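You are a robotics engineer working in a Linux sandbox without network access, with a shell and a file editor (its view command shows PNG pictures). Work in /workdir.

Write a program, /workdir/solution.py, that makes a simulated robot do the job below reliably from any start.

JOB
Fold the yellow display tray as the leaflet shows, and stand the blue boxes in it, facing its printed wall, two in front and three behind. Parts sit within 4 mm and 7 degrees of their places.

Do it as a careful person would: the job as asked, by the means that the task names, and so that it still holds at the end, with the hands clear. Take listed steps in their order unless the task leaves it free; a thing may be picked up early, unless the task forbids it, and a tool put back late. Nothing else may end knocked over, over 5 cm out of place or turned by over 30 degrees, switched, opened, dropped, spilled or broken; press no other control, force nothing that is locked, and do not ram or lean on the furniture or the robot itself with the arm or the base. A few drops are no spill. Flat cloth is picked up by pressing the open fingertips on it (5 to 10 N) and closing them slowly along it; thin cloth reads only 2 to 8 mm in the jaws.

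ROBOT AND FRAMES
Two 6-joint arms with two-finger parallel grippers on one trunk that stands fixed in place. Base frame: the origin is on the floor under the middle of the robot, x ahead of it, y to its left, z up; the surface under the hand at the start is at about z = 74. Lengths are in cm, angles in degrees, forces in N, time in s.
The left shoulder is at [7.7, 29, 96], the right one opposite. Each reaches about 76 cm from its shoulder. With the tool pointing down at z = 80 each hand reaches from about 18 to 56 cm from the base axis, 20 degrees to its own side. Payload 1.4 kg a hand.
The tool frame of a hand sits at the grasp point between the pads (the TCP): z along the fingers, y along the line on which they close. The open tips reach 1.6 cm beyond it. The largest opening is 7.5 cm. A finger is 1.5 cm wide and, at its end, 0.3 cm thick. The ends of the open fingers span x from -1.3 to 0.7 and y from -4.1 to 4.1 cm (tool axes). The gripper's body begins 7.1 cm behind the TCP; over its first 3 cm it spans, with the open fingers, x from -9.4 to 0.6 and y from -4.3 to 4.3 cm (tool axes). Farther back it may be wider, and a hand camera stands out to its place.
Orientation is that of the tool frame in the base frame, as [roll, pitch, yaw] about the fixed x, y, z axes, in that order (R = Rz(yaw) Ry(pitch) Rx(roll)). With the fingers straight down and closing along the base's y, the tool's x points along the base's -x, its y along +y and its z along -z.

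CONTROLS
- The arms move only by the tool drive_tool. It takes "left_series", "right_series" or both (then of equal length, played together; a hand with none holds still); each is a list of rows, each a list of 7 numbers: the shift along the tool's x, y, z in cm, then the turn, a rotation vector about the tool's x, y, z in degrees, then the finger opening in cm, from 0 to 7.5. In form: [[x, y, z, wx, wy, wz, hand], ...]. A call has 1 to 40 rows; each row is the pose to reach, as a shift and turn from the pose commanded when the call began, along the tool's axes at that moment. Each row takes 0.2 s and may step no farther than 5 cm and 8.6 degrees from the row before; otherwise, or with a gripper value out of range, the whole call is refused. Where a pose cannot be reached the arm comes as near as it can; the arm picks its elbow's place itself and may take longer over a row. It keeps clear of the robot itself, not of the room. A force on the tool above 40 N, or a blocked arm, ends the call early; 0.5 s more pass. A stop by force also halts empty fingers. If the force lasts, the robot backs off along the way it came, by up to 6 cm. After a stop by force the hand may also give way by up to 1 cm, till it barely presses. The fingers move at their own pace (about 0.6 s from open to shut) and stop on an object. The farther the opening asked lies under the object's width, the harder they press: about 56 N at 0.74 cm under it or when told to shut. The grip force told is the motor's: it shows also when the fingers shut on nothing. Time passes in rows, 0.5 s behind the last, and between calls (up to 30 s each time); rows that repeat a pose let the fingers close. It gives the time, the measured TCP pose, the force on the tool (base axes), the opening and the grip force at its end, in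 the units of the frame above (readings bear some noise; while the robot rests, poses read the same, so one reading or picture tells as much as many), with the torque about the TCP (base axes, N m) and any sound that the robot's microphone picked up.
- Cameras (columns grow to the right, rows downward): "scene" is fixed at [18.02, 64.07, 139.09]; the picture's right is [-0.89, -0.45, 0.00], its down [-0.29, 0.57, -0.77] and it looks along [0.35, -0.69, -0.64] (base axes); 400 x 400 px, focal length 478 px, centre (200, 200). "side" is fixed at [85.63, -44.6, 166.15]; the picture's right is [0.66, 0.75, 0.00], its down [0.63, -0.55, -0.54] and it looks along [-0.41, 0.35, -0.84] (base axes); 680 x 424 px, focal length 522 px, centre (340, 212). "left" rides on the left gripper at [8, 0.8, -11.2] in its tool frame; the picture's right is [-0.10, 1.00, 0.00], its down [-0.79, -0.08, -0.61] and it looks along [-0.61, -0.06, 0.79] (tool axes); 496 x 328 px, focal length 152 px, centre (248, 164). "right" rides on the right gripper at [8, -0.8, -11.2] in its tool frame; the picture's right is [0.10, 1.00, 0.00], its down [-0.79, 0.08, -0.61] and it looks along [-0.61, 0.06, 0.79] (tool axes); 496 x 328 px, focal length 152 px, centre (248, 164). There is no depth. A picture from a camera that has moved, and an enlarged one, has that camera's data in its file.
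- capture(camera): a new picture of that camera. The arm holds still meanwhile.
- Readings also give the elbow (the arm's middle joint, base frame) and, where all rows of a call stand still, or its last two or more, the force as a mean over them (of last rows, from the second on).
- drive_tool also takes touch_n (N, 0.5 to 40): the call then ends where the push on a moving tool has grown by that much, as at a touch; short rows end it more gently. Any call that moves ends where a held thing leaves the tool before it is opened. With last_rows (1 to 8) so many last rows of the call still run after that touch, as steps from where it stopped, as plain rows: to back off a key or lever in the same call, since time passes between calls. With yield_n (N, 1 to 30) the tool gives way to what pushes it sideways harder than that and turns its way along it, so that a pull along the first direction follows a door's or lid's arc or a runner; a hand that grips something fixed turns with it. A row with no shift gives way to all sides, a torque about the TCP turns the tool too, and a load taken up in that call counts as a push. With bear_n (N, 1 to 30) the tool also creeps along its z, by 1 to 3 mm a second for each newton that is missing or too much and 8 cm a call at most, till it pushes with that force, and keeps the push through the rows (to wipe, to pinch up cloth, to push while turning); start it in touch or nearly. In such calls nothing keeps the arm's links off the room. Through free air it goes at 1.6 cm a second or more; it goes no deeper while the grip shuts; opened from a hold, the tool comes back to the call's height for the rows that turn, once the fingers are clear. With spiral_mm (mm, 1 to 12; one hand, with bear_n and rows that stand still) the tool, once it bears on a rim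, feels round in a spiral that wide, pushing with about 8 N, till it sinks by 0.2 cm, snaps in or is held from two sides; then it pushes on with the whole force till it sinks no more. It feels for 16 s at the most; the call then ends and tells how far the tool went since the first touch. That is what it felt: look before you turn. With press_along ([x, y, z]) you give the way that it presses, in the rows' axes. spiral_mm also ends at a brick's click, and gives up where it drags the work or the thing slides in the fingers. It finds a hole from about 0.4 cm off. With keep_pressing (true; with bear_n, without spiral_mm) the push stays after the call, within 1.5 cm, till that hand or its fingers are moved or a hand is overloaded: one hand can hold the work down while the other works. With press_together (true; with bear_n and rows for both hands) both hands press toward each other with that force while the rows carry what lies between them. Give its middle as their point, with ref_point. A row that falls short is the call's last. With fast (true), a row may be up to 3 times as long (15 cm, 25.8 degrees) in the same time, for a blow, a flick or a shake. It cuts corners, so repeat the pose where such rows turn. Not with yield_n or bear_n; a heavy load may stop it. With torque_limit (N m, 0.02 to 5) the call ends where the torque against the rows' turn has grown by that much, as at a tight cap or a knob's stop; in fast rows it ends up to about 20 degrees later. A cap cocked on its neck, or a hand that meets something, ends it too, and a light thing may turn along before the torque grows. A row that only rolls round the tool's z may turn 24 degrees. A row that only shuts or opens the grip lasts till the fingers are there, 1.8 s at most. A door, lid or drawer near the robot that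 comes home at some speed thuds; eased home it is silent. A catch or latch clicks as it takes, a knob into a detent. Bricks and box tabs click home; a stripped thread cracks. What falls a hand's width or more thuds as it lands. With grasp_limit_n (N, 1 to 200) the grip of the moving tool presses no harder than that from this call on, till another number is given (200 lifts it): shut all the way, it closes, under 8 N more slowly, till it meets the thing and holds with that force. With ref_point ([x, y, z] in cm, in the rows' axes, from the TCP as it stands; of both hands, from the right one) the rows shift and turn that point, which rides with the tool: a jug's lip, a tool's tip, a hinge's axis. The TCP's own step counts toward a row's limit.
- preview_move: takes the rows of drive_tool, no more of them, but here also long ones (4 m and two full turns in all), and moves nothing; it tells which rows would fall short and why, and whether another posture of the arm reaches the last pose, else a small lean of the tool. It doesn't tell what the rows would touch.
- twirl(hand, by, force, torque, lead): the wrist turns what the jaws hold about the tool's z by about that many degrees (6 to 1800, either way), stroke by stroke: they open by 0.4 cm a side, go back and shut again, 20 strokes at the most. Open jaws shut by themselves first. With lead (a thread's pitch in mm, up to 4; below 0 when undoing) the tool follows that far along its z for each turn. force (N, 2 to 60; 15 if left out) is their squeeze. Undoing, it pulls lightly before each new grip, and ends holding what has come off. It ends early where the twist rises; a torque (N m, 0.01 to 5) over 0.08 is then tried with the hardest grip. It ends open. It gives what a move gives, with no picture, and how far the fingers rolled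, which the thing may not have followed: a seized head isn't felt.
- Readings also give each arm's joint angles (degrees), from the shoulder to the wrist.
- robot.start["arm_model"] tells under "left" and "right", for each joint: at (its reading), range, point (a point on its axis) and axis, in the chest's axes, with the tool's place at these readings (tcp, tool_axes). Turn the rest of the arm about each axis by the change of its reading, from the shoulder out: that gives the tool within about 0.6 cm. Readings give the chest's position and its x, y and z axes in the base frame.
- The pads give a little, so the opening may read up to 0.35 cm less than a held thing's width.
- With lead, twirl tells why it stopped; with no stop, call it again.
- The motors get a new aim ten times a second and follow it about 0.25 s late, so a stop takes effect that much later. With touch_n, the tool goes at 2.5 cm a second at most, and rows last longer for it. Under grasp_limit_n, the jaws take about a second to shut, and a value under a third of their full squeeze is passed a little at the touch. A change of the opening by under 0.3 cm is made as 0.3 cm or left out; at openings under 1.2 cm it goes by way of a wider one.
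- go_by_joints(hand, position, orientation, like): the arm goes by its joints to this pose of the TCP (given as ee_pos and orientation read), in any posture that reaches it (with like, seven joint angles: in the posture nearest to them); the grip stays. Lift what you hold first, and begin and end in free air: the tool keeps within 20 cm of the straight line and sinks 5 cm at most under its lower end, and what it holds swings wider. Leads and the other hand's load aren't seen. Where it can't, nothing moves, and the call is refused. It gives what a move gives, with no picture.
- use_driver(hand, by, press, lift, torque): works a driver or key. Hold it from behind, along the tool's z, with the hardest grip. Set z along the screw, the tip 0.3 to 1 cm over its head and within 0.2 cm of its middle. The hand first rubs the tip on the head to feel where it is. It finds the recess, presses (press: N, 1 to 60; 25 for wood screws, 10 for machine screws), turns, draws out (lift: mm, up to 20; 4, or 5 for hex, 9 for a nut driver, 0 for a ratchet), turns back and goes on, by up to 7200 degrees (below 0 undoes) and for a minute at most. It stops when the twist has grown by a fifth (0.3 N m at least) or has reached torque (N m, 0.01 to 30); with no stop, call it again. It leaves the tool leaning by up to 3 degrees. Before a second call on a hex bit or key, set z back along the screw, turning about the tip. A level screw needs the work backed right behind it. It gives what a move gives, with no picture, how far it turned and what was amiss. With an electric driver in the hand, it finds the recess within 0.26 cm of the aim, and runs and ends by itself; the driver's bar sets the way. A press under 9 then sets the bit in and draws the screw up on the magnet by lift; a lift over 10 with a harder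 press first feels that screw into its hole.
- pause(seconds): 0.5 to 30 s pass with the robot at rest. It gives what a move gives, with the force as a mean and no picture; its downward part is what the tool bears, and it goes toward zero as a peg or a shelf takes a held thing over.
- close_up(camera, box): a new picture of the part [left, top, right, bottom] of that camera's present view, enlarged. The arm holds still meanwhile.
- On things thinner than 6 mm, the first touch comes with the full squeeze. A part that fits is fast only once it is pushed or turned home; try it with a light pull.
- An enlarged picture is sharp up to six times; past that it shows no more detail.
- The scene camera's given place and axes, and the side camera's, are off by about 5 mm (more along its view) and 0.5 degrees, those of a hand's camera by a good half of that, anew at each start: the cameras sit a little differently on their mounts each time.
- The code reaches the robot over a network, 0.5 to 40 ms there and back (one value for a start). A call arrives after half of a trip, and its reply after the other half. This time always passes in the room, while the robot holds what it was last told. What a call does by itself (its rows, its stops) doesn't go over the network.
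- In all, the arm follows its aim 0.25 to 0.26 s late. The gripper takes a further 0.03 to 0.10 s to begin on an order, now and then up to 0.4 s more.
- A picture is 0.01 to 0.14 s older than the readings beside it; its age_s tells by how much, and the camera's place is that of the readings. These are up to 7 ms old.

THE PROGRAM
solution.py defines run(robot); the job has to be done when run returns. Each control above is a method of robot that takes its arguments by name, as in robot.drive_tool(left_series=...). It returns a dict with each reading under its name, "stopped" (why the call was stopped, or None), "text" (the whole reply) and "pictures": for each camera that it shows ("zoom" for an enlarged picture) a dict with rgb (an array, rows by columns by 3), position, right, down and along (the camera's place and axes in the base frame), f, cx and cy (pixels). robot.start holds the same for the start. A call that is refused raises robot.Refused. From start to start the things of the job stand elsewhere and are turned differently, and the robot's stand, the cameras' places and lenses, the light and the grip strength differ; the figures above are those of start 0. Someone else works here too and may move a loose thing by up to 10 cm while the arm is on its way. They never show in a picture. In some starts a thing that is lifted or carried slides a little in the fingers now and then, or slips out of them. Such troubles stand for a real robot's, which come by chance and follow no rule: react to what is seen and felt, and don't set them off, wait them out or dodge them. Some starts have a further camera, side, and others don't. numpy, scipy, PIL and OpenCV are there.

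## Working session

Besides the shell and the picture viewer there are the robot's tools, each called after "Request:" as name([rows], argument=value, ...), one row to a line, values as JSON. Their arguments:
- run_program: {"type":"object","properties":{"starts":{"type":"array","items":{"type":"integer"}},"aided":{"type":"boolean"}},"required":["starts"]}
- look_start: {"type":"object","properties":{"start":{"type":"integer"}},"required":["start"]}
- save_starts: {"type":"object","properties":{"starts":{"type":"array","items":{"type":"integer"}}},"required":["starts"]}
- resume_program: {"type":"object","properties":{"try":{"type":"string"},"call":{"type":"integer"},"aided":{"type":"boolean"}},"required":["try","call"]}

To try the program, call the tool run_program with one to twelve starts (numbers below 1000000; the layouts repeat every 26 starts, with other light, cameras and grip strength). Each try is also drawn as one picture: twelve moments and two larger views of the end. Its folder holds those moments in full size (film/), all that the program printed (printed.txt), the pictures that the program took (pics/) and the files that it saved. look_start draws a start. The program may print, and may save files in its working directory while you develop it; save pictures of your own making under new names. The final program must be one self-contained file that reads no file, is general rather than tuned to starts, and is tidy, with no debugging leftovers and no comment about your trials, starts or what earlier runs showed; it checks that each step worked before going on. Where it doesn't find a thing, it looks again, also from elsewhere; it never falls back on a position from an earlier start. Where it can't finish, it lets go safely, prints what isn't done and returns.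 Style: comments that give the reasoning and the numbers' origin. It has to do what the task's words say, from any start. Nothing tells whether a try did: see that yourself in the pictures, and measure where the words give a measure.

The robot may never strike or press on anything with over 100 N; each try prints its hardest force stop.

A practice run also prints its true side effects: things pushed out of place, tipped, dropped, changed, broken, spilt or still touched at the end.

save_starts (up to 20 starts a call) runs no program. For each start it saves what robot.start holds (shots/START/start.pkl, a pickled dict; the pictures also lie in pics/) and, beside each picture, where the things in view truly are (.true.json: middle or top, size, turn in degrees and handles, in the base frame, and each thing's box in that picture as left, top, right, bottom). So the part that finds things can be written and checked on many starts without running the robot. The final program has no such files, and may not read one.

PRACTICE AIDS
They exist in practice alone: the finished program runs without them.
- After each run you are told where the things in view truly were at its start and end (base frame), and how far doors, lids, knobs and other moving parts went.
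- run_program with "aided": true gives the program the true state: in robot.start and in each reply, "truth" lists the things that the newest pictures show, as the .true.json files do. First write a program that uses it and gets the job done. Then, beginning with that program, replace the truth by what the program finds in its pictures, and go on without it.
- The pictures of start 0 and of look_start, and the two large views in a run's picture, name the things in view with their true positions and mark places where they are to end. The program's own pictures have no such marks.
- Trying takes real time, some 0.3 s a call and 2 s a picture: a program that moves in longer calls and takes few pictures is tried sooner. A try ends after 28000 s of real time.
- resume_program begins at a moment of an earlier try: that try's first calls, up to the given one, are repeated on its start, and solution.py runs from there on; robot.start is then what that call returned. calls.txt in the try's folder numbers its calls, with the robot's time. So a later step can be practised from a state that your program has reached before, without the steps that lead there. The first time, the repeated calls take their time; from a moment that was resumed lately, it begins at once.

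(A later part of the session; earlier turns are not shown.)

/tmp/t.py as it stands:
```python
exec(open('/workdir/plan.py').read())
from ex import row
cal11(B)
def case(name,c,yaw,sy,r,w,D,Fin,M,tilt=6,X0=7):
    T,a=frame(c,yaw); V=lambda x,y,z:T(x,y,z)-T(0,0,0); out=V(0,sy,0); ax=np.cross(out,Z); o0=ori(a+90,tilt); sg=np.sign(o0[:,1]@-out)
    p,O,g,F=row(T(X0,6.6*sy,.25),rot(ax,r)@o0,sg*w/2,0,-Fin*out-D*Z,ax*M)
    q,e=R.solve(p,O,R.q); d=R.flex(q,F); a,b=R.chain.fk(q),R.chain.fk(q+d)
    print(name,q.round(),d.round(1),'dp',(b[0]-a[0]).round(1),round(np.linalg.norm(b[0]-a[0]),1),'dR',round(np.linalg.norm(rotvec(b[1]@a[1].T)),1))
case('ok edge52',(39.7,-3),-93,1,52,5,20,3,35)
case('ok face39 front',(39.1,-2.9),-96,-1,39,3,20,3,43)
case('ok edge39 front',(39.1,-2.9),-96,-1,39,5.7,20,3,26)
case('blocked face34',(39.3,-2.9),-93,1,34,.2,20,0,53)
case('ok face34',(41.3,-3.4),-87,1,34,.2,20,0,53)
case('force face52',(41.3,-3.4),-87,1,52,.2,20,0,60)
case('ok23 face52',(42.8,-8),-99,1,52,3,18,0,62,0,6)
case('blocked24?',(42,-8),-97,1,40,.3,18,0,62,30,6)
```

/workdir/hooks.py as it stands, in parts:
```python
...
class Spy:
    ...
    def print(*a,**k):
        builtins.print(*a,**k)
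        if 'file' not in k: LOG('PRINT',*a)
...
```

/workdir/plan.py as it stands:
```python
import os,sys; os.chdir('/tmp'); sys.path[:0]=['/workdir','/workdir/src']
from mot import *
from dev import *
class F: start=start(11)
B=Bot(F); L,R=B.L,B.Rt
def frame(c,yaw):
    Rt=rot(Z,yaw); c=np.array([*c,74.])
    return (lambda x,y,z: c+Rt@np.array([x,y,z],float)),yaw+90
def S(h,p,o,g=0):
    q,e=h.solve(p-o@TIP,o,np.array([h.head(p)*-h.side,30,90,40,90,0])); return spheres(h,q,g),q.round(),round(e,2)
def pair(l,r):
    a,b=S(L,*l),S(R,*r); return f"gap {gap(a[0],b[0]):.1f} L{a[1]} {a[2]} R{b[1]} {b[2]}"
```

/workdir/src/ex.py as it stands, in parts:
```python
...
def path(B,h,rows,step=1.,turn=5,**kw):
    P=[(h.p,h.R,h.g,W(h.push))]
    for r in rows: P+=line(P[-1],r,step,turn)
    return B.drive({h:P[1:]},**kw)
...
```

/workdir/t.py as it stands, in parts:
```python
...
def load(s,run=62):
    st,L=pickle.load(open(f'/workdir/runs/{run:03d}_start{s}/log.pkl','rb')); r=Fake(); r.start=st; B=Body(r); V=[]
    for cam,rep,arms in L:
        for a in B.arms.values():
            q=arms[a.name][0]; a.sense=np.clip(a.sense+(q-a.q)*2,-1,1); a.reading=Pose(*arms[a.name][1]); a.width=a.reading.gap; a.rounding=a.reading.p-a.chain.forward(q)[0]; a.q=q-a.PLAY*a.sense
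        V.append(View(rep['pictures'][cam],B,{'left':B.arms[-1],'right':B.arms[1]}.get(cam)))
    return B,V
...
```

```bash
cd /workdir && ls && cat mk.sh && cat drop.py && ls -d */ | head -30
```

```text
bl.py
bx.py
col.py
dev.py
drop.py
ed.py
fitcal.py
helds.pkl
hooks.py
lay.py
lg.py
ls.py
m1.txt
m2.txt
mk.sh
mock.py
mock2.py
o.py
overs.pkl
pics
plan.py
prog
prog_80
prog_84
prog_85
prog_86
prog_old
rect.py
res.py
runs
shots
solution.py
src
start0
stop.py
stop2.py
t.py
t1.py
t10.py
t11.py
t12.py
t13.py
t14.py
t15.py
t15b.py
t16.py
t17.py
t18.py
t19.py
t2.py
t20.py
t21.py
t22.py
t23.py
t24.py
t25.py
t26.py
t3.py
t4.py
t5.py
t6.py
t7.py
t8.py
t9.py
topple.py
x1.py
x2.py
#!/bin/bash
# mk.sh final | mk.sh dev ['python lines']
cd /workdir
python3 - "$@" <<'PY'
import sys
parts=[open(f'prog/p{i}.py').read().strip('\n') for i in range(1,6)]
s='\n\n\n'.join(parts)+'\n'
if sys.argv[1]=='dev': s+=open('hooks.py').read()+'\n'.join(sys.argv[2:])+'\n'
compile(s,'solution.py','exec'); open('solution.py','w').write(s)
PY
def drops(J):
    rt=Porter.route
    def route(self,g,box,goal,ob,*a):
        w=rt(self,g,box,goal,ob,*a); tr=self.bench.tray
        if w and not a and DROPS and tr.covers(goal.middle) and not tr.covers(box.middle):
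            d=DROPS.pop(0)
            if d is not None:
                i=next(i for i,p in enumerate(w) if np.linalg.norm((p.p-w[-1].p)[:2])<=d)
                LOG('DROP at',tr.local(w[i].p)); w=w[:i+1]+[w[i]._replace(gap=7.)]*4
        return w
    Porter.route=route
    hook(Job,'let_go',lambda *a:LOG('TRUE',[(p.round(1).tolist(),round(y),t) for p,y,t in true_boxes(SPY.truth) if np.abs(p[:2]).max()<22]))
EXTRA.append(drops)
pics/
prog/
prog_80/
prog_84/
prog_85/
prog_86/
prog_old/
runs/
shots/
src/
start0/
```

```bash
cd /workdir && cat hooks.py && cat res.py
```

```text
# ================= DEV HOOKS =================
import pickle, time, traceback, glob
np.set_printoptions(precision=2, suppress=True, linewidth=200)
class Spy:
    def __init__(s, robot, n0):
        s.r=robot; s.start=robot.start; s.Refused=robot.Refused; s.n=n0; s.t=0; s.truth=robot.start.get('truth'); s.last=robot.start
    def __getattr__(s, name):
        f=getattr(s.r,name)
        def g(**k):
            rep=f(**k); s.n+=1; s.t=rep.get('time',s.t); s.truth=rep.get('truth'); s.last=rep
            if rep.get('stopped') and 'left the tool' not in rep['stopped']: LOG('   STOP',rep['stopped'][:160])
            elif 'out of reach' in rep['text']: LOG('   TEXT',[l for l in rep['text'].split('\n') if 'out of reach' in l][0][:200])
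            if rep.get('heard'): LOG('   heard',rep['heard'])
            if name=='drive_tool': TRACE.append((s.n,s.t,rep.get('stopped'),{a:rep[a] for a in rep if a.startswith(('left_','right_'))},s.truth))
            return rep
        return g
OUT=None; SPY=None; VIEWS=[]; STATES={}; TRACE=[]; DEPTH=[0]; FOLLOWS=[]
def LOG(*a):
    print(f'{SPY.n:4d} {SPY.t:5.0f}', *a, file=OUT, flush=True)
def true_tray(T):
    st=np.full(15,np.nan)
    for t in T or []:
        n=t['name']
        if n=='yellow display tray': st[:2]=t['centre'][:2]; st[2]=t['yaw']
        elif n.startswith('yellow display tray') and 'now' in t:
            w=n.split()[3:]
            if w[0] in('front','back'): st[Tray.WALLS[1 if w[0]=='back' else -1]]=t['now']
            else:
                sx=1 if w[0]=='right' else -1
                if w[2]=='ear': st[Tray.EARS[sx,1 if w[1]=='back' else -1]]=t['now']
                else: st[Tray.ENDS[sx][{'outer':0,'wall':1,'inner':2}[w[1]]]]=t['now']
    return st
def fmt(st):
    f=lambda v:' '.join('-' if np.isnan(x) else f'{x:.0f}' for x in v)
    return f'({st[0]:.1f} {st[1]:.1f} {st[2]:.1f}) W {f(st[3:5])} E {f(st[5:9])} R {f(st[9:12])} L {f(st[12:])}'
def true_boxes(T):
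    st=true_tray(T)
    if np.isnan(st[0]): return []
    tr=fine_tray(T) if np.nanmax(np.abs(st[3:]-90))<3 else Tray(st[:3])
    return [(tr.local(np.array(t['centre'])),wrap(t['yaw']-tr.yaw),t.get('tilt',0)) for t in T if t['name']=='cistern block box']
def fine_tray(T):
    """locked tray's true pose from all its parts"""
    A=[];B=[]
    for x in T:
        n=x['name']
        if not n.startswith('yellow'): continue
        w=n[20:]; sx=1 if 'right' in w else -1; sy=1 if 'back' in w else -1
        A.append((0,0) if not w else (11*sx,3.84*sy) if 'ear' in w else (11.04*sx,0) if 'top' in w else (10.65*sx,0) if 'inner' in w else (11.35*sx,0) if 'outer' in w else (0,6.95*sy)); B.append(x['centre'][:2])
    a,b=np.array(A)@[1,1j],np.array(B)@[1,1j]; r=((b-b.mean())*np.conj(a-a.mean())).sum(); r/=abs(r); c=b.mean()-r*a.mean()
    return Tray([c.real,c.imag,np.degrees(np.angle(r))])
def snapshot(job):
    b=job.bench
    return dict(arms={k:{n:(tuple(v) if isinstance(v,Pose) else v) for n,v in vars(a).items() if n in('errors','sense','sent','aim','aim_q','q','rests','wall','grip')} for k,a in b.arms.items()},
      heard=b.body.heard,tray=b.tray.state.copy(),locked=b.tray.locked.copy(),open=b.open,boxes=[dict(vars(x)) for x in b.boxes],
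      start={k:(list(v) if k=='pictures' else v) for k,v in SPY.start.items()})
def restore(job,S):
    b=job.bench
    for k,a in b.arms.items():
        for n,v in S['arms'][k].items(): setattr(a,n,Pose(*v) if n in('sent','aim') else v)
    b.body.heard=S['heard']; b.tray=Tray(S['tray']); b.tray.locked=S['locked']; b.open=S['open']; b.boxes=[]
    for d in S['boxes']:
        x=Box(d['middle'],d['R']); vars(x).update(d); b.boxes.append(x)
def bfmt(b): return f'[{b.middle[0]:.1f} {b.middle[1]:.1f} {b.middle[2]-74:.1f} y{b.yaw:.0f}{"" if b.standing else " LYING"}{f" r{b.read:.1f}" if b.read else ""}]'
def hook(cls,name,before=None,after=None):
    f=getattr(cls,name) if isinstance(cls,type) else cls[name]
    def g(*a,**k):
        if before: before(*a,**k)
        r=f(*a,**k)
        if after: after(r,*a,**k)
        return r
    if isinstance(cls,type): setattr(cls,name,staticmethod(g) if isinstance(cls.__dict__[name],staticmethod) else g)
    else: cls[name]=g
GONE=[0]; COUNT={}; MAXCARRY=24
def letgo(*a):
    LOG('LET GO'); GONE[0]+=1
    if GONE[0]>MAXGO: raise RuntimeError('dev: too many troubles')
_run=run
def run(robot):
    global OUT,SPY,print,RESUME
    if isinstance(RESUME,list):
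        RESUME=min(RESUME,key=lambda c:abs(float([l for l in open(glob.glob(f'/workdir/runs/{c[0]}*')[0]+'/calls.txt') if l.split()[0]==str(c[1])][0].split()[1])-robot.start['time']))
    OUT=open('out.txt','w'); S=None
    if RESUME:
        S=pickle.load(open(glob.glob(f'/workdir/runs/{RESUME[0]}*')[0]+'/states.pkl','rb'))[RESUME[1]]
    SPY=Spy(robot,RESUME[1] if RESUME else 0); J=[]
    if S:
        SPY.start={**S['start'],**{k:v for k,v in robot.start.items() if k not in('arm_model','pictures')}}
    def made(r,job,*a):
        J.append(job)
        if S:
            restore(job,S); Bench.survey=lambda self:None
            if S['tray'][4]>20: Folder.flap_height=lambda self,sx:9
    hook(Job,'__init__',after=made)
    def mark(name):
        def f(self,*a,**k):
            COUNT[name]=COUNT.get(name,0)+1
            if COUNT[name]>{'slide_home':6,'carry':MAXCARRY}.get(name,99): raise RuntimeError('dev: too many '+name)
            STATES.setdefault(SPY.n,snapshot(J[0])); LOG(name,*[bfmt(x) if isinstance(x,Box) else x for x in a if isinstance(x,(int,Box))])
        return f
    for n in 'slide_home bend_flap raise_wall turn_ear close_end press_home'.split(): hook(Folder,n,mark(n))
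    hook(Folder,'make_room',lambda *a:STATES.setdefault(SPY.n,snapshot(J[0])))
    hook(Job,'fill_next',lambda *a:STATES.setdefault(SPY.n,snapshot(J[0])))
    hook(Porter,'carry',mark('carry')); hook(Job,'let_go',letgo)
    def viewed(r,v,*a):
        v.id=len(VIEWS); VIEWS.append(dict(n=SPY.n,rgb=cv2.imencode('.png',v.rgb.astype(np.uint8))[1],kind=cv2.imencode('.png',v.kind)[1],truth=SPY.truth,v=v))
    hook(View,'__init__',after=viewed)
    def follow0(t,views,worked=(),expected=()): FOLLOWS.append(dict(n=SPY.n,state=t.state.copy(),locked=t.locked.copy(),views=[v.id for v in views],worked=list(worked),expected=list(np.broadcast_to(expected,len(worked)))))
    def follow1(r,t,views,options=(),expected=()):
        tt=true_tray(SPY.truth); d=t.state-tt; FOLLOWS[-1]['after']=t.state.copy()
        bad=np.nanmax(np.r_[0,np.abs(d[3:])])>7.5
        if not r or options or bad or VERBOSE: LOG(f'   v{views[-1].id}','see ' if r else 'FAIL',fmt(t.state), '' if np.isnan(d[0]) else f'| d {d[:3].round(1)}')
        if SPY.truth and (bad or not r): LOG('       true',fmt(tt))
    hook(Tray,'follow',follow0,follow1)
    hook(globals(),'calibrate',after=lambda r,*a:LOG('calibrate',r))
    hook(Bench,'count_boxes',after=lambda r,b,*a:LOG('boxes',*[bfmt(x) for x in b.boxes]))
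    def measured(r,p,box,view):
        tr=p.bench.tray; loc=tr.local(box.middle); TB=true_boxes(SPY.truth); s=''
        if TB:
            t=min(TB,key=lambda t:np.linalg.norm(t[0][:2]-loc[:2])); s=f'true {t[0][:2]} {t[1]:.1f}'+(f' tilt {t[2]}' if t[2]>2 else '')
        if not r or VERBOSE or box in p.bench.packed: LOG(f'   v{view.id} measure',r,f'{loc[:2]} {wrap(box.yaw-tr.yaw):.1f}',f'r{box.read:.1f}',s)
    hook(Porter,'measure',after=measured)
    def held(r,g,v):
        tr=J[0].bench.tray; b=r.holding(v.hand); loc=tr.local(b.middle); TB=true_boxes(SPY.truth); s=''; e=0
        if TB:
            t=min(TB,key=lambda t:np.linalg.norm(t[0]-loc)); s=f'err {loc-t[0]} true tilt {t[2]}'; e=t[2]
        if VERBOSE or e>3 or np.abs(r.p-g.p).max()>.31: LOG(f'   v{v.id} held',g.arm.name,f'w{g.width} t{np.degrees(np.arccos(-g.R[2,2])):.0f}',r.p-g.p,s)
    hook(Porter,'as_held',after=held)
    def settled(r,b,arm,within,lever=np.zeros(3),**k):
        n=SPY.n-S0[0]; off=arm.now.p-arm.aim.p+(arm.now.R-arm.aim.R)@lever
        if VERBOSE or within<.1 or np.abs(off).max()>2*within: LOG('   settle',arm.name[0],within,n,'->',off@J[0].bench.tray.R)
    S0=[0,0]
    def settling(b,arm,within,*a,**k): S0[:]=SPY.n,arm.now.p-arm.aim.p
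    hook(Body,'settle',settling,settled)
    TRACK=[]
    def sent(r,b,arms,rows,grip):
        for a in arms:
            if not a.aim.load.any(): TRACK.append((SPY.n,a.sx,a.aim_q.copy(),a.chain.inverse(a.sent.p,a.sent.R)[0],a.sense.copy(),a.q+a.PLAY*a.sense,a.aim.p[2],a.width))
    hook(Body,'send',after=sent); STATES['track']=TRACK
    for h in EXTRA: h(J)
    import builtins
    def print(*a,**k):
        builtins.print(*a,**k)
        if 'file' not in k: LOG('PRINT',*a)
    t0=time.process_time()
    try: _run(SPY)
    except Exception: LOG(*[l for l in traceback.format_exc().split('\n')[-14:] if '~' not in l and '^' not in l])
    LOG('END cpu',round(time.process_time()-t0))
    for d in VIEWS:
        v=d.pop('v'); d.update(f=v.f,centre=v.centre,origin=v.origin,axes=v.axes,arm=v.arm and v.arm.sx,hand=v.arm and tuple(v.hand))
    STATES[-1]=snapshot(J[0])
    pickle.dump(STATES,open('states.pkl','wb')); pickle.dump((VIEWS,FOLLOWS,TRACE),open('views.pkl','wb'))
RESUME=None; MAXGO=4; VERBOSE=False; EXTRA=[]
"""final true errors of each try of a run: res.py RUN"""
from t import *
for d in sorted(glob.glob(f'runs/{sys.argv[1]}*')):
    VV,F,TR=pickle.load(open(d+'/views.pkl','rb')); P=np.array(PLACES); o=open(d+'/out.txt').read()
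    B=max((true_boxes(x[4]) for x in TR[:-4:-1]),key=len)
    e=[np.linalg.norm(P-b[0][:2],axis=1).min() for b in B]
    print(d[5:],'Done' in o,np.array(e),'yaw',round(max([abs(b[1]) for b in B] or [0]),1),'carries',o.count(' carry '),'walls',o.count('raise_wall'),'flaps',o.count('bend_flap'),'ears',o.count('turn_ear'),'ends',o.count('close_end'),'slides',o.count('slide_home'),'letgo',o.count('LET GO'))
```

```bash
cd /workdir && export OMP_NUM_THREADS=1 OPENBLAS_NUM_THREADS=1 && ls runs | tail -12 && python3 - <<'E'
import pickle,glob,sys
sys.path.insert(0,'/workdir')
from t import *
for r in ['092','086_start65','086_start68']:
    d=glob.glob(f'runs/{r}*')[0]
    S=pickle.load(open(d+'/states.pkl','rb'))
    print(d,[k for k in S if isinstance(k,int) and k>350])
E
tail -40 runs/092*/out.txt | cut -c1-220
```

```text
086_start68
086_start70
087_start1
087_start2
087_start3
087_start4
088_start4
089_start1
090_start2
091_start61
092_start63
093_start63
runs/092_start63 [395, 400, 428, 430, 451, 468, 495, 534, 553, 567, 593, 608, 627, 642, 799, 813]
runs/086_start65 [354, 369, 394, 409, 414, 434, 451, 467, 484]
runs/086_start68 [353, 377, 392, 397, 417, 434, 449, 463, 478, 495]
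 705  1381    v83 measure True [-3.28 -3.05] -0.4 r2.0 true [-3.28 -3.09] 0.2
 705  1381    v83 measure True [-0.16  2.91] 0.4 r0.3 true [-0.12  2.96] 0.2
 705  1381    v83 measure True [ 3.39 -3.07] -0.2 r2.0 true [ 3.43 -3.1 ] 0.2
 705  1381    v83 measure True [6.74 3.08] -1.5 r1.8 true [6.79 3.07] -0.8
 705  1381    v83 measure False [-6.72  3.04] -0.9 r0.0 true [-6.75  3.07] 179.2 tilt 180
 705  1381 PRINT standing the boxes in the tray: a box in the tray is not where it was; looking again
 705  1381 TRUE [([-0.1, 3.0, 4.4], 0, 0), ([6.8, 3.1, 4.4], -1, 0), ([-3.3, -3.1, 4.4], 0, 0), ([3.4, -3.1, 4.4], 0, 0), ([-6.7, 3.1, 4.4], 179, 180)]
 705  1381 LET GO
 749  1456 boxes [32.8 2.0 4.3 y-94 r1.0] [38.6 -1.6 4.3 y-93 r0.2] [32.3 -4.7 4.3 y-94 r1.0] [38.1 -8.4 4.3 y86 r0.3] [39.1 5.0 4.3 y-95]
 752  1465    v104 measure True [-3.3  -3.04] -0.4 r2.0 true [-3.28 -3.09] 0.2
 752  1465    v104 measure True [-0.16  2.91] 0.1 r1.2 true [-0.12  2.96] 0.2
 752  1465    v104 measure True [ 3.38 -3.06] -0.2 r1.9 true [ 3.43 -3.1 ] 0.2
 752  1465    v104 measure True [6.74 3.09] -0.9 r0.6 true [6.79 3.07] -0.8
 752  1465    v104 measure False [-6.71  3.04] -1.6 r0.0 true [-6.75  3.07] 179.2 tilt 180
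 752  1465 PRINT standing the boxes in the tray: a box in the tray is not where it was; looking again
 752  1465 TRUE [([-0.1, 3.0, 4.4], 0, 0), ([6.8, 3.1, 4.4], -1, 0), ([-3.3, -3.1, 4.4], 0, 0), ([3.4, -3.1, 4.4], 0, 0), ([-6.7, 3.1, 4.4], 179, 180)]
 752  1465 LET GO
 796  1540 boxes [32.8 2.0 4.3 y-94 r1.0] [38.5 -1.5 4.3 y-93 r1.0] [32.3 -4.7 4.3 y-94 r0.9] [38.3 -8.4 4.3 y-95 r0.9] [39.1 5.0 4.3 y-94]
 799  1550    v125 measure True [-3.27 -3.05] -0.5 r2.0 true [-3.28 -3.09] 0.2
 799  1550    v125 measure True [-0.12  2.92] -0.1 r2.0 true [-0.12  2.96] 0.2
 799  1550    v125 measure True [ 3.41 -3.08] -0.2 r1.9 true [ 3.43 -3.1 ] 0.2
 799  1550    v125 measure True [6.76 3.07] -0.8 r1.9 true [6.79 3.07] -0.8
 799  1550    v125 measure True [-6.84  3.38] 10.2 r0.0 true [-6.75  3.07] 179.2 tilt 180
 799  1550 carry [39.4 5.1 4.3 y-83]
 799  1550 carry [39.4 5.1 4.3 y-83]
 802  1557    v126 measure True [-6.29  3.16] 1.1 r0.0 true [-6.75  3.07] 179.2 tilt 180
 808  1568    v127 held left w3.6 t0 [0. 0. 0.] err [ 0.25  0.45 -0.04] true tilt 180
 813  1574 carry [39.0 14.7 4.1 y-27]
 821  1587    v130 held left w3.6 t0 [0. 0. 0.] err [-0.09  0.13  0.03] true tilt 179
 826  1596    settle l 0.08 3 -> [-0.03  0.03 -0.03]
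 830  1603    v131 measure True [-3.29 -3.08] -0.2 r2.9 true [-3.28 -3.09] 0.2
 830  1603    v131 measure True [-0.15  2.91] -0.1 r2.8 true [-0.12  2.96] 0.2
 830  1603    v131 measure True [ 3.41 -3.09] -0.3 r2.8 true [ 3.43 -3.1 ] 0.2
 830  1603    v131 measure True [6.77 3.08] -0.4 r1.7 true [6.79 3.07] -0.8
 830  1603    v131 measure False [-6.65  3.05] 0.0 r0.0 true [-6.64  2.98] 179.2 tilt 180
 830  1603 PRINT standing the boxes in the tray: a box in the tray is not where it was; looking again
 830  1603 TRUE [([-0.1, 3.0, 4.4], 0, 0), ([6.8, 3.1, 4.4], -1, 0), ([-3.3, -3.1, 4.4], 0, 0), ([3.4, -3.1, 4.4], 0, 0), ([-6.6, 3.0, 4.4], 179, 180)]
 830  1603 LET GO
 830  1603   File "solution.py", line 1959, in until     self.let_go()   File "solution.py", line 2103, in g     r=f(*a,**k)   File "solution.py", line 2102, in g     if before: before(*a,**k)   File "solution.py", line 
 830  1603 END cpu 38
```

```bash
cd /workdir && ./mk.sh dev "$(cat drop.py)" 'MAXGO=7' 'MAXCARRY=30' 'RESUME=[("092",593),("086_start65",409),("086_start68",392)]' 'DROPS=[]' 'EXTRA.append(lambda J: DROPS.extend({593:[None,8,3],409:[None,None,None,6,10,4],392:[5,None,12,None,7]}[RESUME[1]]))' && grep -n "DROP\|TRUE" runs/092*/out.txt | cut -c1-250; sed -n 590,596p runs/092*/calls.txt | cut -c1-120
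```

```text
2: 403   801 DROP at [-2.77 10.94 14.4 ]
5: 409   814 TRUE [([-2.4, 11.2, 4.1], 30, 0)]
16: 471   930 DROP at [-3.99  6.49 14.46]
18: 476   943 TRUE [([-4.8, 1.3, 2.1], -1, 90), ([6.8, 3.1, 4.4], -1, 0)]
29: 512  1013 TRUE [([-15.6, 1.1, 4.1], 88, 0), ([6.8, 3.1, 4.4], -1, 0)]
41: 569  1118 DROP at [-3.74  4.45 17.21]
43: 574  1131 TRUE [([-0.1, 3.0, 4.4], 0, 0), ([6.8, 3.1, 4.4], -1, 0), ([-13.1, 16.3, 4.1], 89, 180)]
71: 658  1296 TRUE [([-0.1, 3.0, 4.4], 0, 0), ([6.8, 3.1, 4.4], -1, 0), ([-3.3, -3.1, 4.4], 0, 0), ([3.4, -3.1, 4.4], 0, 0), ([-6.7, 3.1, 4.4], 179, 180)]
80: 705  1381 TRUE [([-0.1, 3.0, 4.4], 0, 0), ([6.8, 3.1, 4.4], -1, 0), ([-3.3, -3.1, 4.4], 0, 0), ([3.4, -3.1, 4.4], 0, 0), ([-6.7, 3.1, 4.4], 179, 180)]
89: 752  1465 TRUE [([-0.1, 3.0, 4.4], 0, 0), ([6.8, 3.1, 4.4], -1, 0), ([-3.3, -3.1, 4.4], 0, 0), ([3.4, -3.1, 4.4], 0, 0), ([-6.7, 3.1, 4.4], 179, 180)]
110: 830  1603 TRUE [([-0.1, 3.0, 4.4], 0, 0), ([6.8, 3.1, 4.4], -1, 0), ([-3.3, -3.1, 4.4], 0, 0), ([3.4, -3.1, 4.4], 0, 0), ([-6.6, 3.0, 4.4], 179, 180)]
590 1160.1 s capture
591 1165.2 s drive_tool
592 1168.6 s drive_tool
593 1168.6 s capture
594 1172.4 s drive_tool
595 1177.8 s drive_tool
596 1177.8 s capture
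```

Request:
resume_program(try="092_start63", call=593, aided=true)

```text
start 63: the program ran to its end; ended at 1557 s after 196 calls; force stops 0; side effects: none; picture: runs/094_start63/film.png
truly, at the start (base frame, cm): yellow display tray middle [47.2, -6.9, 74.1], turned -91.0 degrees; cistern block box middle [40.4, 20.1, 78.1], turned -107.0 degrees; cistern block box middle [49.7, 25.2, 78.1], turned -81.0 degrees; cistern block box middle [28.3, -24.8, 78.1], turned -69.0 degrees; cistern block box middle [41.0, -40.0, 78.1], turned -106.0 degrees; cistern block box middle [57.0, -37.3, 78.1], turned -111.0 degrees; yellow display tray left front ear middle [38.1, 7.4, 74.1], turned to 0.0 degrees (shut 90.0, open 0.0); yellow display tray right front ear middle [37.5, -20.8, 74.1], turned to 0.0 degrees (shut 90.0, open 0.0); yellow display tray right wall top middle [46.8, -23.9, 74.1], turned to 0.0 degrees (shut 90.0, open 0.0); yellow display tray right outer wall middle [46.9, -20.9, 74.1], turned to 0.0 degrees (shut 90.0, open 0.0); yellow display tray left outer wall middle [47.6, 7.1, 74.1], turned to 0.0 degrees (shut 90.0, open 0.0); yellow display tray left wall top middle [47.6, 10.1, 74.1], turned to 0.0 degrees (shut 90.0, open 0.0); yellow display tray right inner wall middle [46.7, -26.8, 74.1], turned to 0.0 degrees (shut 90.0, open 0.0); yellow display tray front wall middle [37.7, -6.7, 74.1], turned to 0.0 degrees (shut 90.0, open 0.0); yellow display tray left inner wall middle [47.7, 13.0, 74.1], turned to 0.0 degrees (shut 90.0, open 0.0); yellow display tray right back ear middle [56.3, -21.2, 74.1], turned to 0.0 degrees (shut 90.0, open 0.0)
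truly, at the end (base frame, cm): yellow display tray middle [34.9, -2.0, 74.1], turned -94.0 degrees; cistern block box middle [37.8, -2.1, 78.4], turned -94.0 degrees; cistern block box middle [37.5, -9.0, 78.4], turned -95.0 degrees; cistern block box middle [32.4, -5.0, 77.0], turned -15.0 degrees; cistern block box middle [38.3, 4.4, 78.4], turned -95.0 degrees; cistern block box middle [46.4, 18.4, 75.8], turned -95.0 degrees; yellow display tray back wall middle [41.8, -2.5, 76.8], turned to 89.5 degrees (shut 90.0, open 0.0); yellow display tray left wall top middle [35.7, 9.0, 79.5], turned to 89.1 degrees (shut 90.0, open 0.0); yellow display tray right wall top middle [34.1, -13.0, 79.5], turned to 89.9 degrees (shut 90.0, open 0.0); yellow display tray front wall middle [28.0, -1.5, 76.8], turned to 89.3 degrees (shut 90.0, open 0.0); yellow display tray left inner wall middle [35.7, 8.6, 76.9], turned to 90.2 degrees (shut 90.0, open 0.0); yellow display tray right inner wall middle [34.1, -12.6, 76.8], turned to 89.4 degrees (shut 90.0, open 0.0); yellow display tray left outer wall middle [35.7, 9.3, 76.8], turned to 89.5 degrees (shut 90.0, open 0.0); yellow display tray right outer wall middle [34.0, -13.3, 76.8], turned to 89.5 degrees (shut 90.0, open 0.0); yellow display tray left front ear middle [31.9, 9.3, 76.7], turned to 89.6 degrees (shut 90.0, open 0.0); yellow display tray right front ear middle [30.2, -12.7, 76.7], turned to 89.6 degrees (shut 90.0, open 0.0)
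truly, parts that move: yellow display tray left front ear turns from 90 (shut) to 0 (open) degrees: 0 at the start, 0 to 89.6 on the way, 89.6 at the end; yellow display tray right front ear turns from 90 (shut) to 0 (open) degrees: 0 at the start, 0 to 89.6 on the way, 89.6 at the end; yellow display tray right wall top turns from 90 (shut) to 0 (open) degrees: 0 at the start, 0 to 89.9 on the way, 89.9 at the end; yellow display tray right outer wall turns from 90 (shut) to 0 (open) degrees: 0 at the start, 0 to 89.5 on the way, 89.5 at the end; yellow display tray left outer wall turns from 90 (shut) to 0 (open) degrees: 0 at the start, 0 to 89.5 on the way, 89.5 at the end; yellow display tray left wall top turns from 90 (shut) to 0 (open) degrees: 0 at the start, 0 to 89.1 on the way, 89.1 at the end; yellow display tray right inner wall turns from 90 (shut) to 0 (open) degrees: 0 at the start, 0 to 89.4 on the way, 89.4 at the end; yellow display tray front wall turns from 90 (shut) to 0 (open) degrees: 0 at the start, 0 to 89.4 on the way, 89.3 at the end
standing the boxes in the tray: a box is not in the jaws; looking again
standing the boxes in the tray: a box cannot be moved from where it is; looking again
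standing the boxes in the tray: a box cannot be moved from where it is; looking again
standing the boxes in the tray: a box cannot be moved from where it is; looking again
standing the boxes in the tray: a box cannot be moved from where it is; looking again
standing the boxes in the tray: a box cannot be moved from where it is; looking again
standing the boxes in the tray: a box cannot be moved from where it is; looking again
standing the boxes in the tray: a box cannot be moved from where it is; looking again
```

```bash
cd /workdir && cut -c1-240 runs/094*/out.txt | head -70
```

```text
 593     0 carry [52.6 10.7 4.1 y175]
 593     0 carry [52.6 10.7 4.1 y175]
 605  1198    v2 held left w5.4 t135 [0. 0. 0.] err [ 0.08 -0.02 -0.11] true tilt 90
 610  1204 carry [45.4 -44.2 4.1 y162 r3.7]
 623  1229    settle r 0.08 2 -> [0.01 0.03 0.  ]
 627  1236    v6 measure True [-6.38  3.17] -0.6 r5.7 true [-6.35  3.21] 0.2
 627  1236    v6 measure True [-0.1   2.94] -0.8 r2.2 true [-0.12  2.97] 0.2
 627  1236    v6 measure True [6.75 3.09] -1.5 r2.5 true [6.79 3.08] -0.8
 627  1236 carry [39.1 4.7 4.3 y-94 r5.7]
 630  1246    v7 measure True [-6.32  3.37] -0.1 r6.7 true [-6.35  3.21] 0.2
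 644  1267    settle l 0.08 5 -> [0.18 0.11 0.13]
 648  1274    v9 measure True [-6.67  2.92] -0.2 r7.6 true [-6.64  2.99] -0.8
 648  1274    v9 measure True [-0.12  2.92] -0.3 r3.2 true [-0.12  2.97] 0.2
 648  1274    v9 measure True [6.74 3.1 ] -0.8 r3.5 true [6.79 3.08] -0.8
 648  1274 carry [36.5 -47.2 4.1 y151 r3.1]
 651  1280 DROP at [10.37 -1.91 17.16]
 656  1293 PRINT standing the boxes in the tray: a box is not in the jaws; looking again
 656  1293 TRUE [([-0.1, 2.9, 4.4], 0, 0), ([6.8, 3.1, 4.4], -1, 0), ([3.2, -2.3, 3.0], 79, 90), ([-6.6, 2.9, 4.4], -1, 0), ([-21.2, 10.0, 1.8], -1, 90)]
 656  1293 LET GO
 672  1322 boxes [46.6 19.1 1.8 y86 LYING] [38.9 5.0 4.3 y-94 r1.0] [38.5 -1.5 4.3 y-93 r1.0] [38.2 -8.4 4.3 y-94 r0.0] [34.1 -4.5 2.1 y180 LYING]
 675  1331    v18 measure True [-6.66  2.95] -0.5 r2.0 true [-6.63  2.92] -0.7
 675  1331    v18 measure True [-0.11  2.96] -0.3 r2.0 true [-0.12  2.91] 0.3
 675  1331    v18 measure True [6.74 3.11] -0.7 r0.6 true [6.79 3.13] -0.7
 675  1331    v18 measure True [ 2.97 -1.07] -86.6 r0.0 true [ 3.18 -2.26] 79.3 tilt 90
 675  1331 carry [34.3 -4.4 2.1 y180 LYING]
 675  1331 carry [34.3 -4.4 2.1 y180 LYING]
 675  1331 PRINT standing the boxes in the tray: a box cannot be moved from where it is; looking again
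 675  1331 TRUE [([-0.1, 2.9, 4.4], 0, 0), ([6.8, 3.1, 4.4], -1, 0), ([3.2, -2.3, 3.0], 79, 90), ([-6.6, 2.9, 4.4], -1, 0), ([-21.2, 10.0, 1.8], -1, 90)]
 675  1331 LET GO
 691  1360 boxes [46.6 19.1 1.8 y86 LYING] [39.0 5.0 4.3 y-94 r1.0] [38.5 -1.5 4.3 y-94 r1.0] [38.3 -8.4 4.3 y-95 r0.5] [33.2 -4.5 3.0 y14 LYING]
 694  1368    v26 measure True [-6.65  2.96] -0.7 r2.0 true [-6.63  2.92] -0.7
 694  1368    v26 measure True [-0.11  2.97] -0.3 r2.0 true [-0.12  2.91] 0.3
 694  1368    v26 measure True [6.75 3.12] -0.9 r0.5 true [6.79 3.13] -0.7
 694  1368    v26 measure True [ 3.17 -2.1 ] 96.7 r0.0 true [ 3.18 -2.26] 79.3 tilt 90
 694  1368 carry [33.2 -4.6 3.0 y3 LYING]
 694  1368 carry [33.2 -4.6 3.0 y3 LYING]
 694  1368 PRINT standing the boxes in the tray: a box cannot be moved from where it is; looking again
 694  1368 TRUE [([-0.1, 2.9, 4.4], 0, 0), ([6.8, 3.1, 4.4], -1, 0), ([3.2, -2.3, 3.0], 79, 90), ([-6.6, 2.9, 4.4], -1, 0), ([-21.2, 10.0, 1.8], -1, 90)]
 694  1368 LET GO
 710  1397 boxes [46.6 19.1 1.8 y86 LYING] [38.9 5.0 4.3 y-94 r0.4] [38.5 -1.5 4.3 y-94 r1.0] [38.2 -8.4 4.3 y-95 r1.0] [34.1 -4.5 2.1 y-180 LYING]
 713  1406    v34 measure True [-6.64  2.96] 0.1 r0.9 true [-6.63  2.92] -0.7
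 713  1406    v34 measure True [-0.13  2.95] 0.3 r1.8 true [-0.12  2.91] 0.3
 713  1406    v34 measure True [6.75 3.11] -1.1 r2.0 true [6.79 3.13] -0.7
 713  1406    v34 measure True [ 2.96 -1.03] -86.0 r0.0 true [ 3.18 -2.26] 79.3 tilt 90
 713  1406 carry [34.3 -4.4 2.1 y-180 LYING]
 713  1406 carry [34.3 -4.4 2.1 y-180 LYING]
 713  1406 PRINT standing the boxes in the tray: a box cannot be moved from where it is; looking again
 713  1406 TRUE [([-0.1, 2.9, 4.4], 0, 0), ([6.8, 3.1, 4.4], -1, 0), ([3.2, -2.3, 3.0], 79, 90), ([-6.6, 2.9, 4.4], -1, 0), ([-21.2, 10.0, 1.8], -1, 90)]
 713  1406 LET GO
 729  1435 boxes [46.6 19.1 1.8 y86 LYING] [39.0 5.0 4.3 y-94 r0.8] [38.5 -1.6 4.3 y-93 r0.7] [38.3 -8.5 4.3 y-95 r1.0] [34.2 -4.6 2.1 y180 LYING]
 732  1444    v42 measure True [-6.66  2.95] -0.5 r0.4 true [-6.63  2.92] -0.7
 732  1444    v42 measure True [-0.13  2.95] 0.1 r1.7 true [-0.12  2.91] 0.3
 732  1444    v42 measure True [6.75 3.12] -1.1 r1.6 true [6.79 3.13] -0.7
 732  1444    v42 measure True [ 2.97 -1.08] -86.2 r0.0 true [ 3.18 -2.26] 79.3 tilt 90
 732  1444 carry [34.3 -4.4 2.1 y-180 LYING]
 732  1444 carry [34.3 -4.4 2.1 y-180 LYING]
 732  1444 PRINT standing the boxes in the tray: a box cannot be moved from where it is; looking again
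 732  1444 TRUE [([-0.1, 2.9, 4.4], 0, 0), ([6.8, 3.1, 4.4], -1, 0), ([3.2, -2.3, 3.0], 79, 90), ([-6.6, 2.9, 4.4], -1, 0), ([-21.2, 10.0, 1.8], -1, 90)]
 732  1444 LET GO
 748  1473 boxes [46.6 19.1 1.8 y86 LYING] [39.0 5.0 4.3 y-94 r1.0] [38.5 -1.5 4.3 y-94 r1.0] [38.0 -8.4 4.3 y86 r0.2] [34.2 -4.5 2.1 y-179 LYING]
 751  1482    v50 measure True [-6.64  2.96] -0.3 r2.0 true [-6.63  2.92] -0.7
 751  1482    v50 measure True [-0.13  2.95] 0.2 r2.0 true [-0.12  2.91] 0.3
 751  1482    v50 measure True [6.75 3.11] -0.3 r0.7 true [6.79 3.13] -0.7
 751  1482    v50 measure True [ 2.97 -1.06] -86.3 r0.0 true [ 3.18 -2.26] 79.3 tilt 90
 751  1482 carry [34.3 -4.5 2.1 y-180 LYING]
 751  1482 carry [34.3 -4.5 2.1 y-180 LYING]
 751  1482 PRINT standing the boxes in the tray: a box cannot be moved from where it is; looking again
 751  1482 TRUE [([-0.1, 2.9, 4.4], 0, 0), ([6.8, 3.1, 4.4], -1, 0), ([3.2, -2.3, 3.0], 79, 90), ([-6.6, 2.9, 4.4], -1, 0), ([-21.2, 10.0, 1.8], -1, 90)]
 751  1482 LET GO
 767  1510 boxes [46.6 19.1 1.8 y86 LYING] [38.9 5.0 4.3 y-94 r0.9] [38.5 -1.5 4.3 y-93 r0.7] [38.2 -8.4 4.3 y-95 r1.0] [34.2 -4.5 2.1 y180 LYING]
```

View /workdir/runs/094_start63/film.png

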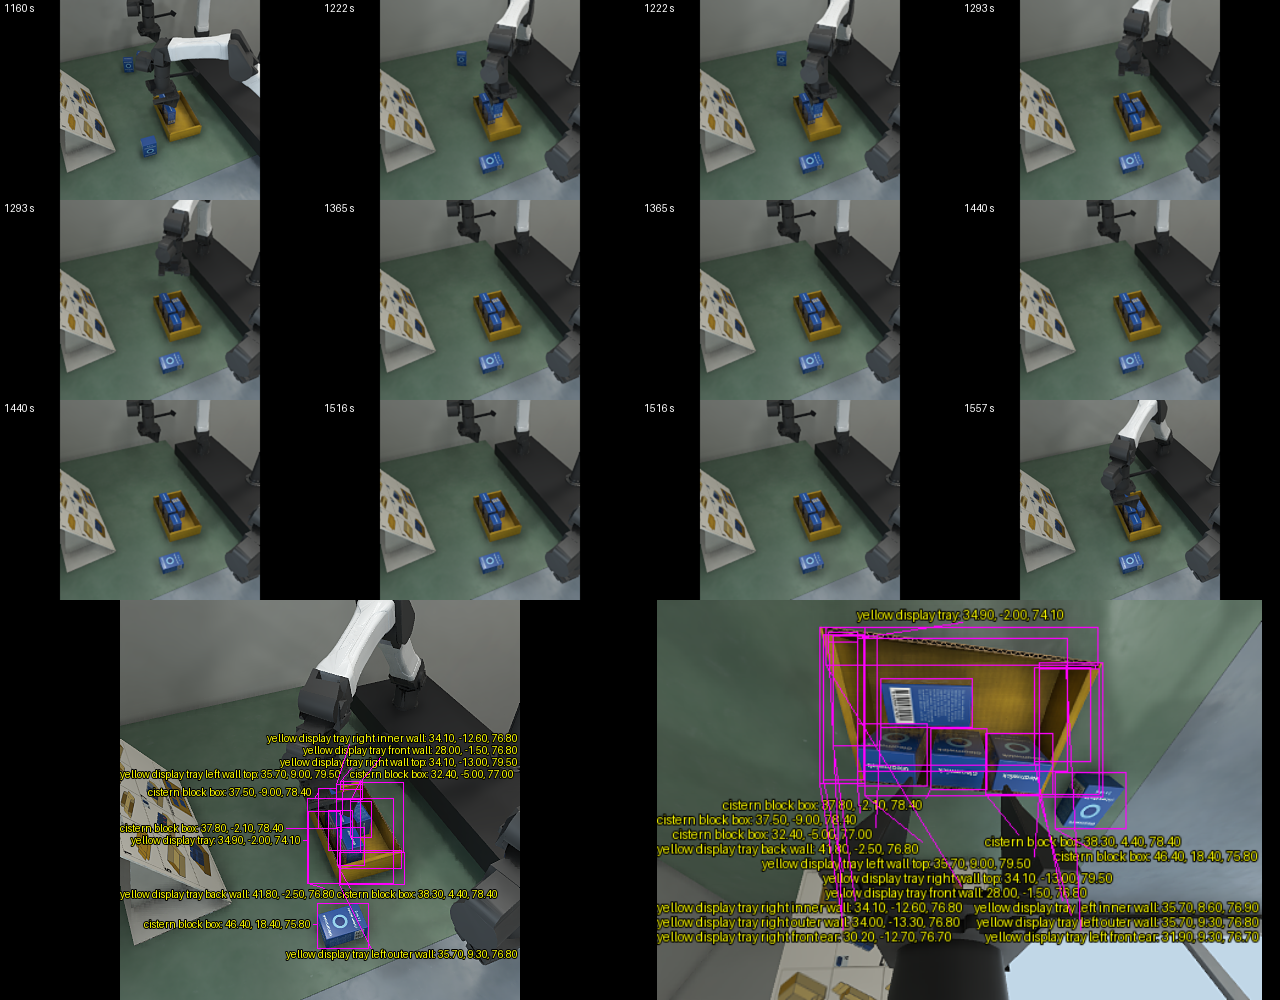

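```bash
cd /workdir && ./mk.sh final && cp -r prog prog_95 && wc solution.py && (python3 -m pyflakes solution.py 2>&1 | head) ; awk 'length>120' solution.py | wc -l; grep -n "truth\|open(\|pickle\|LOG\|VERBOSE" solution.py | head
```

```text
  2046  13829 106520 solution.py
python3.13: No module named pyflakes
0
187:    """One arm: what it reads, how that differs from the truth, and what it was last told."""
```

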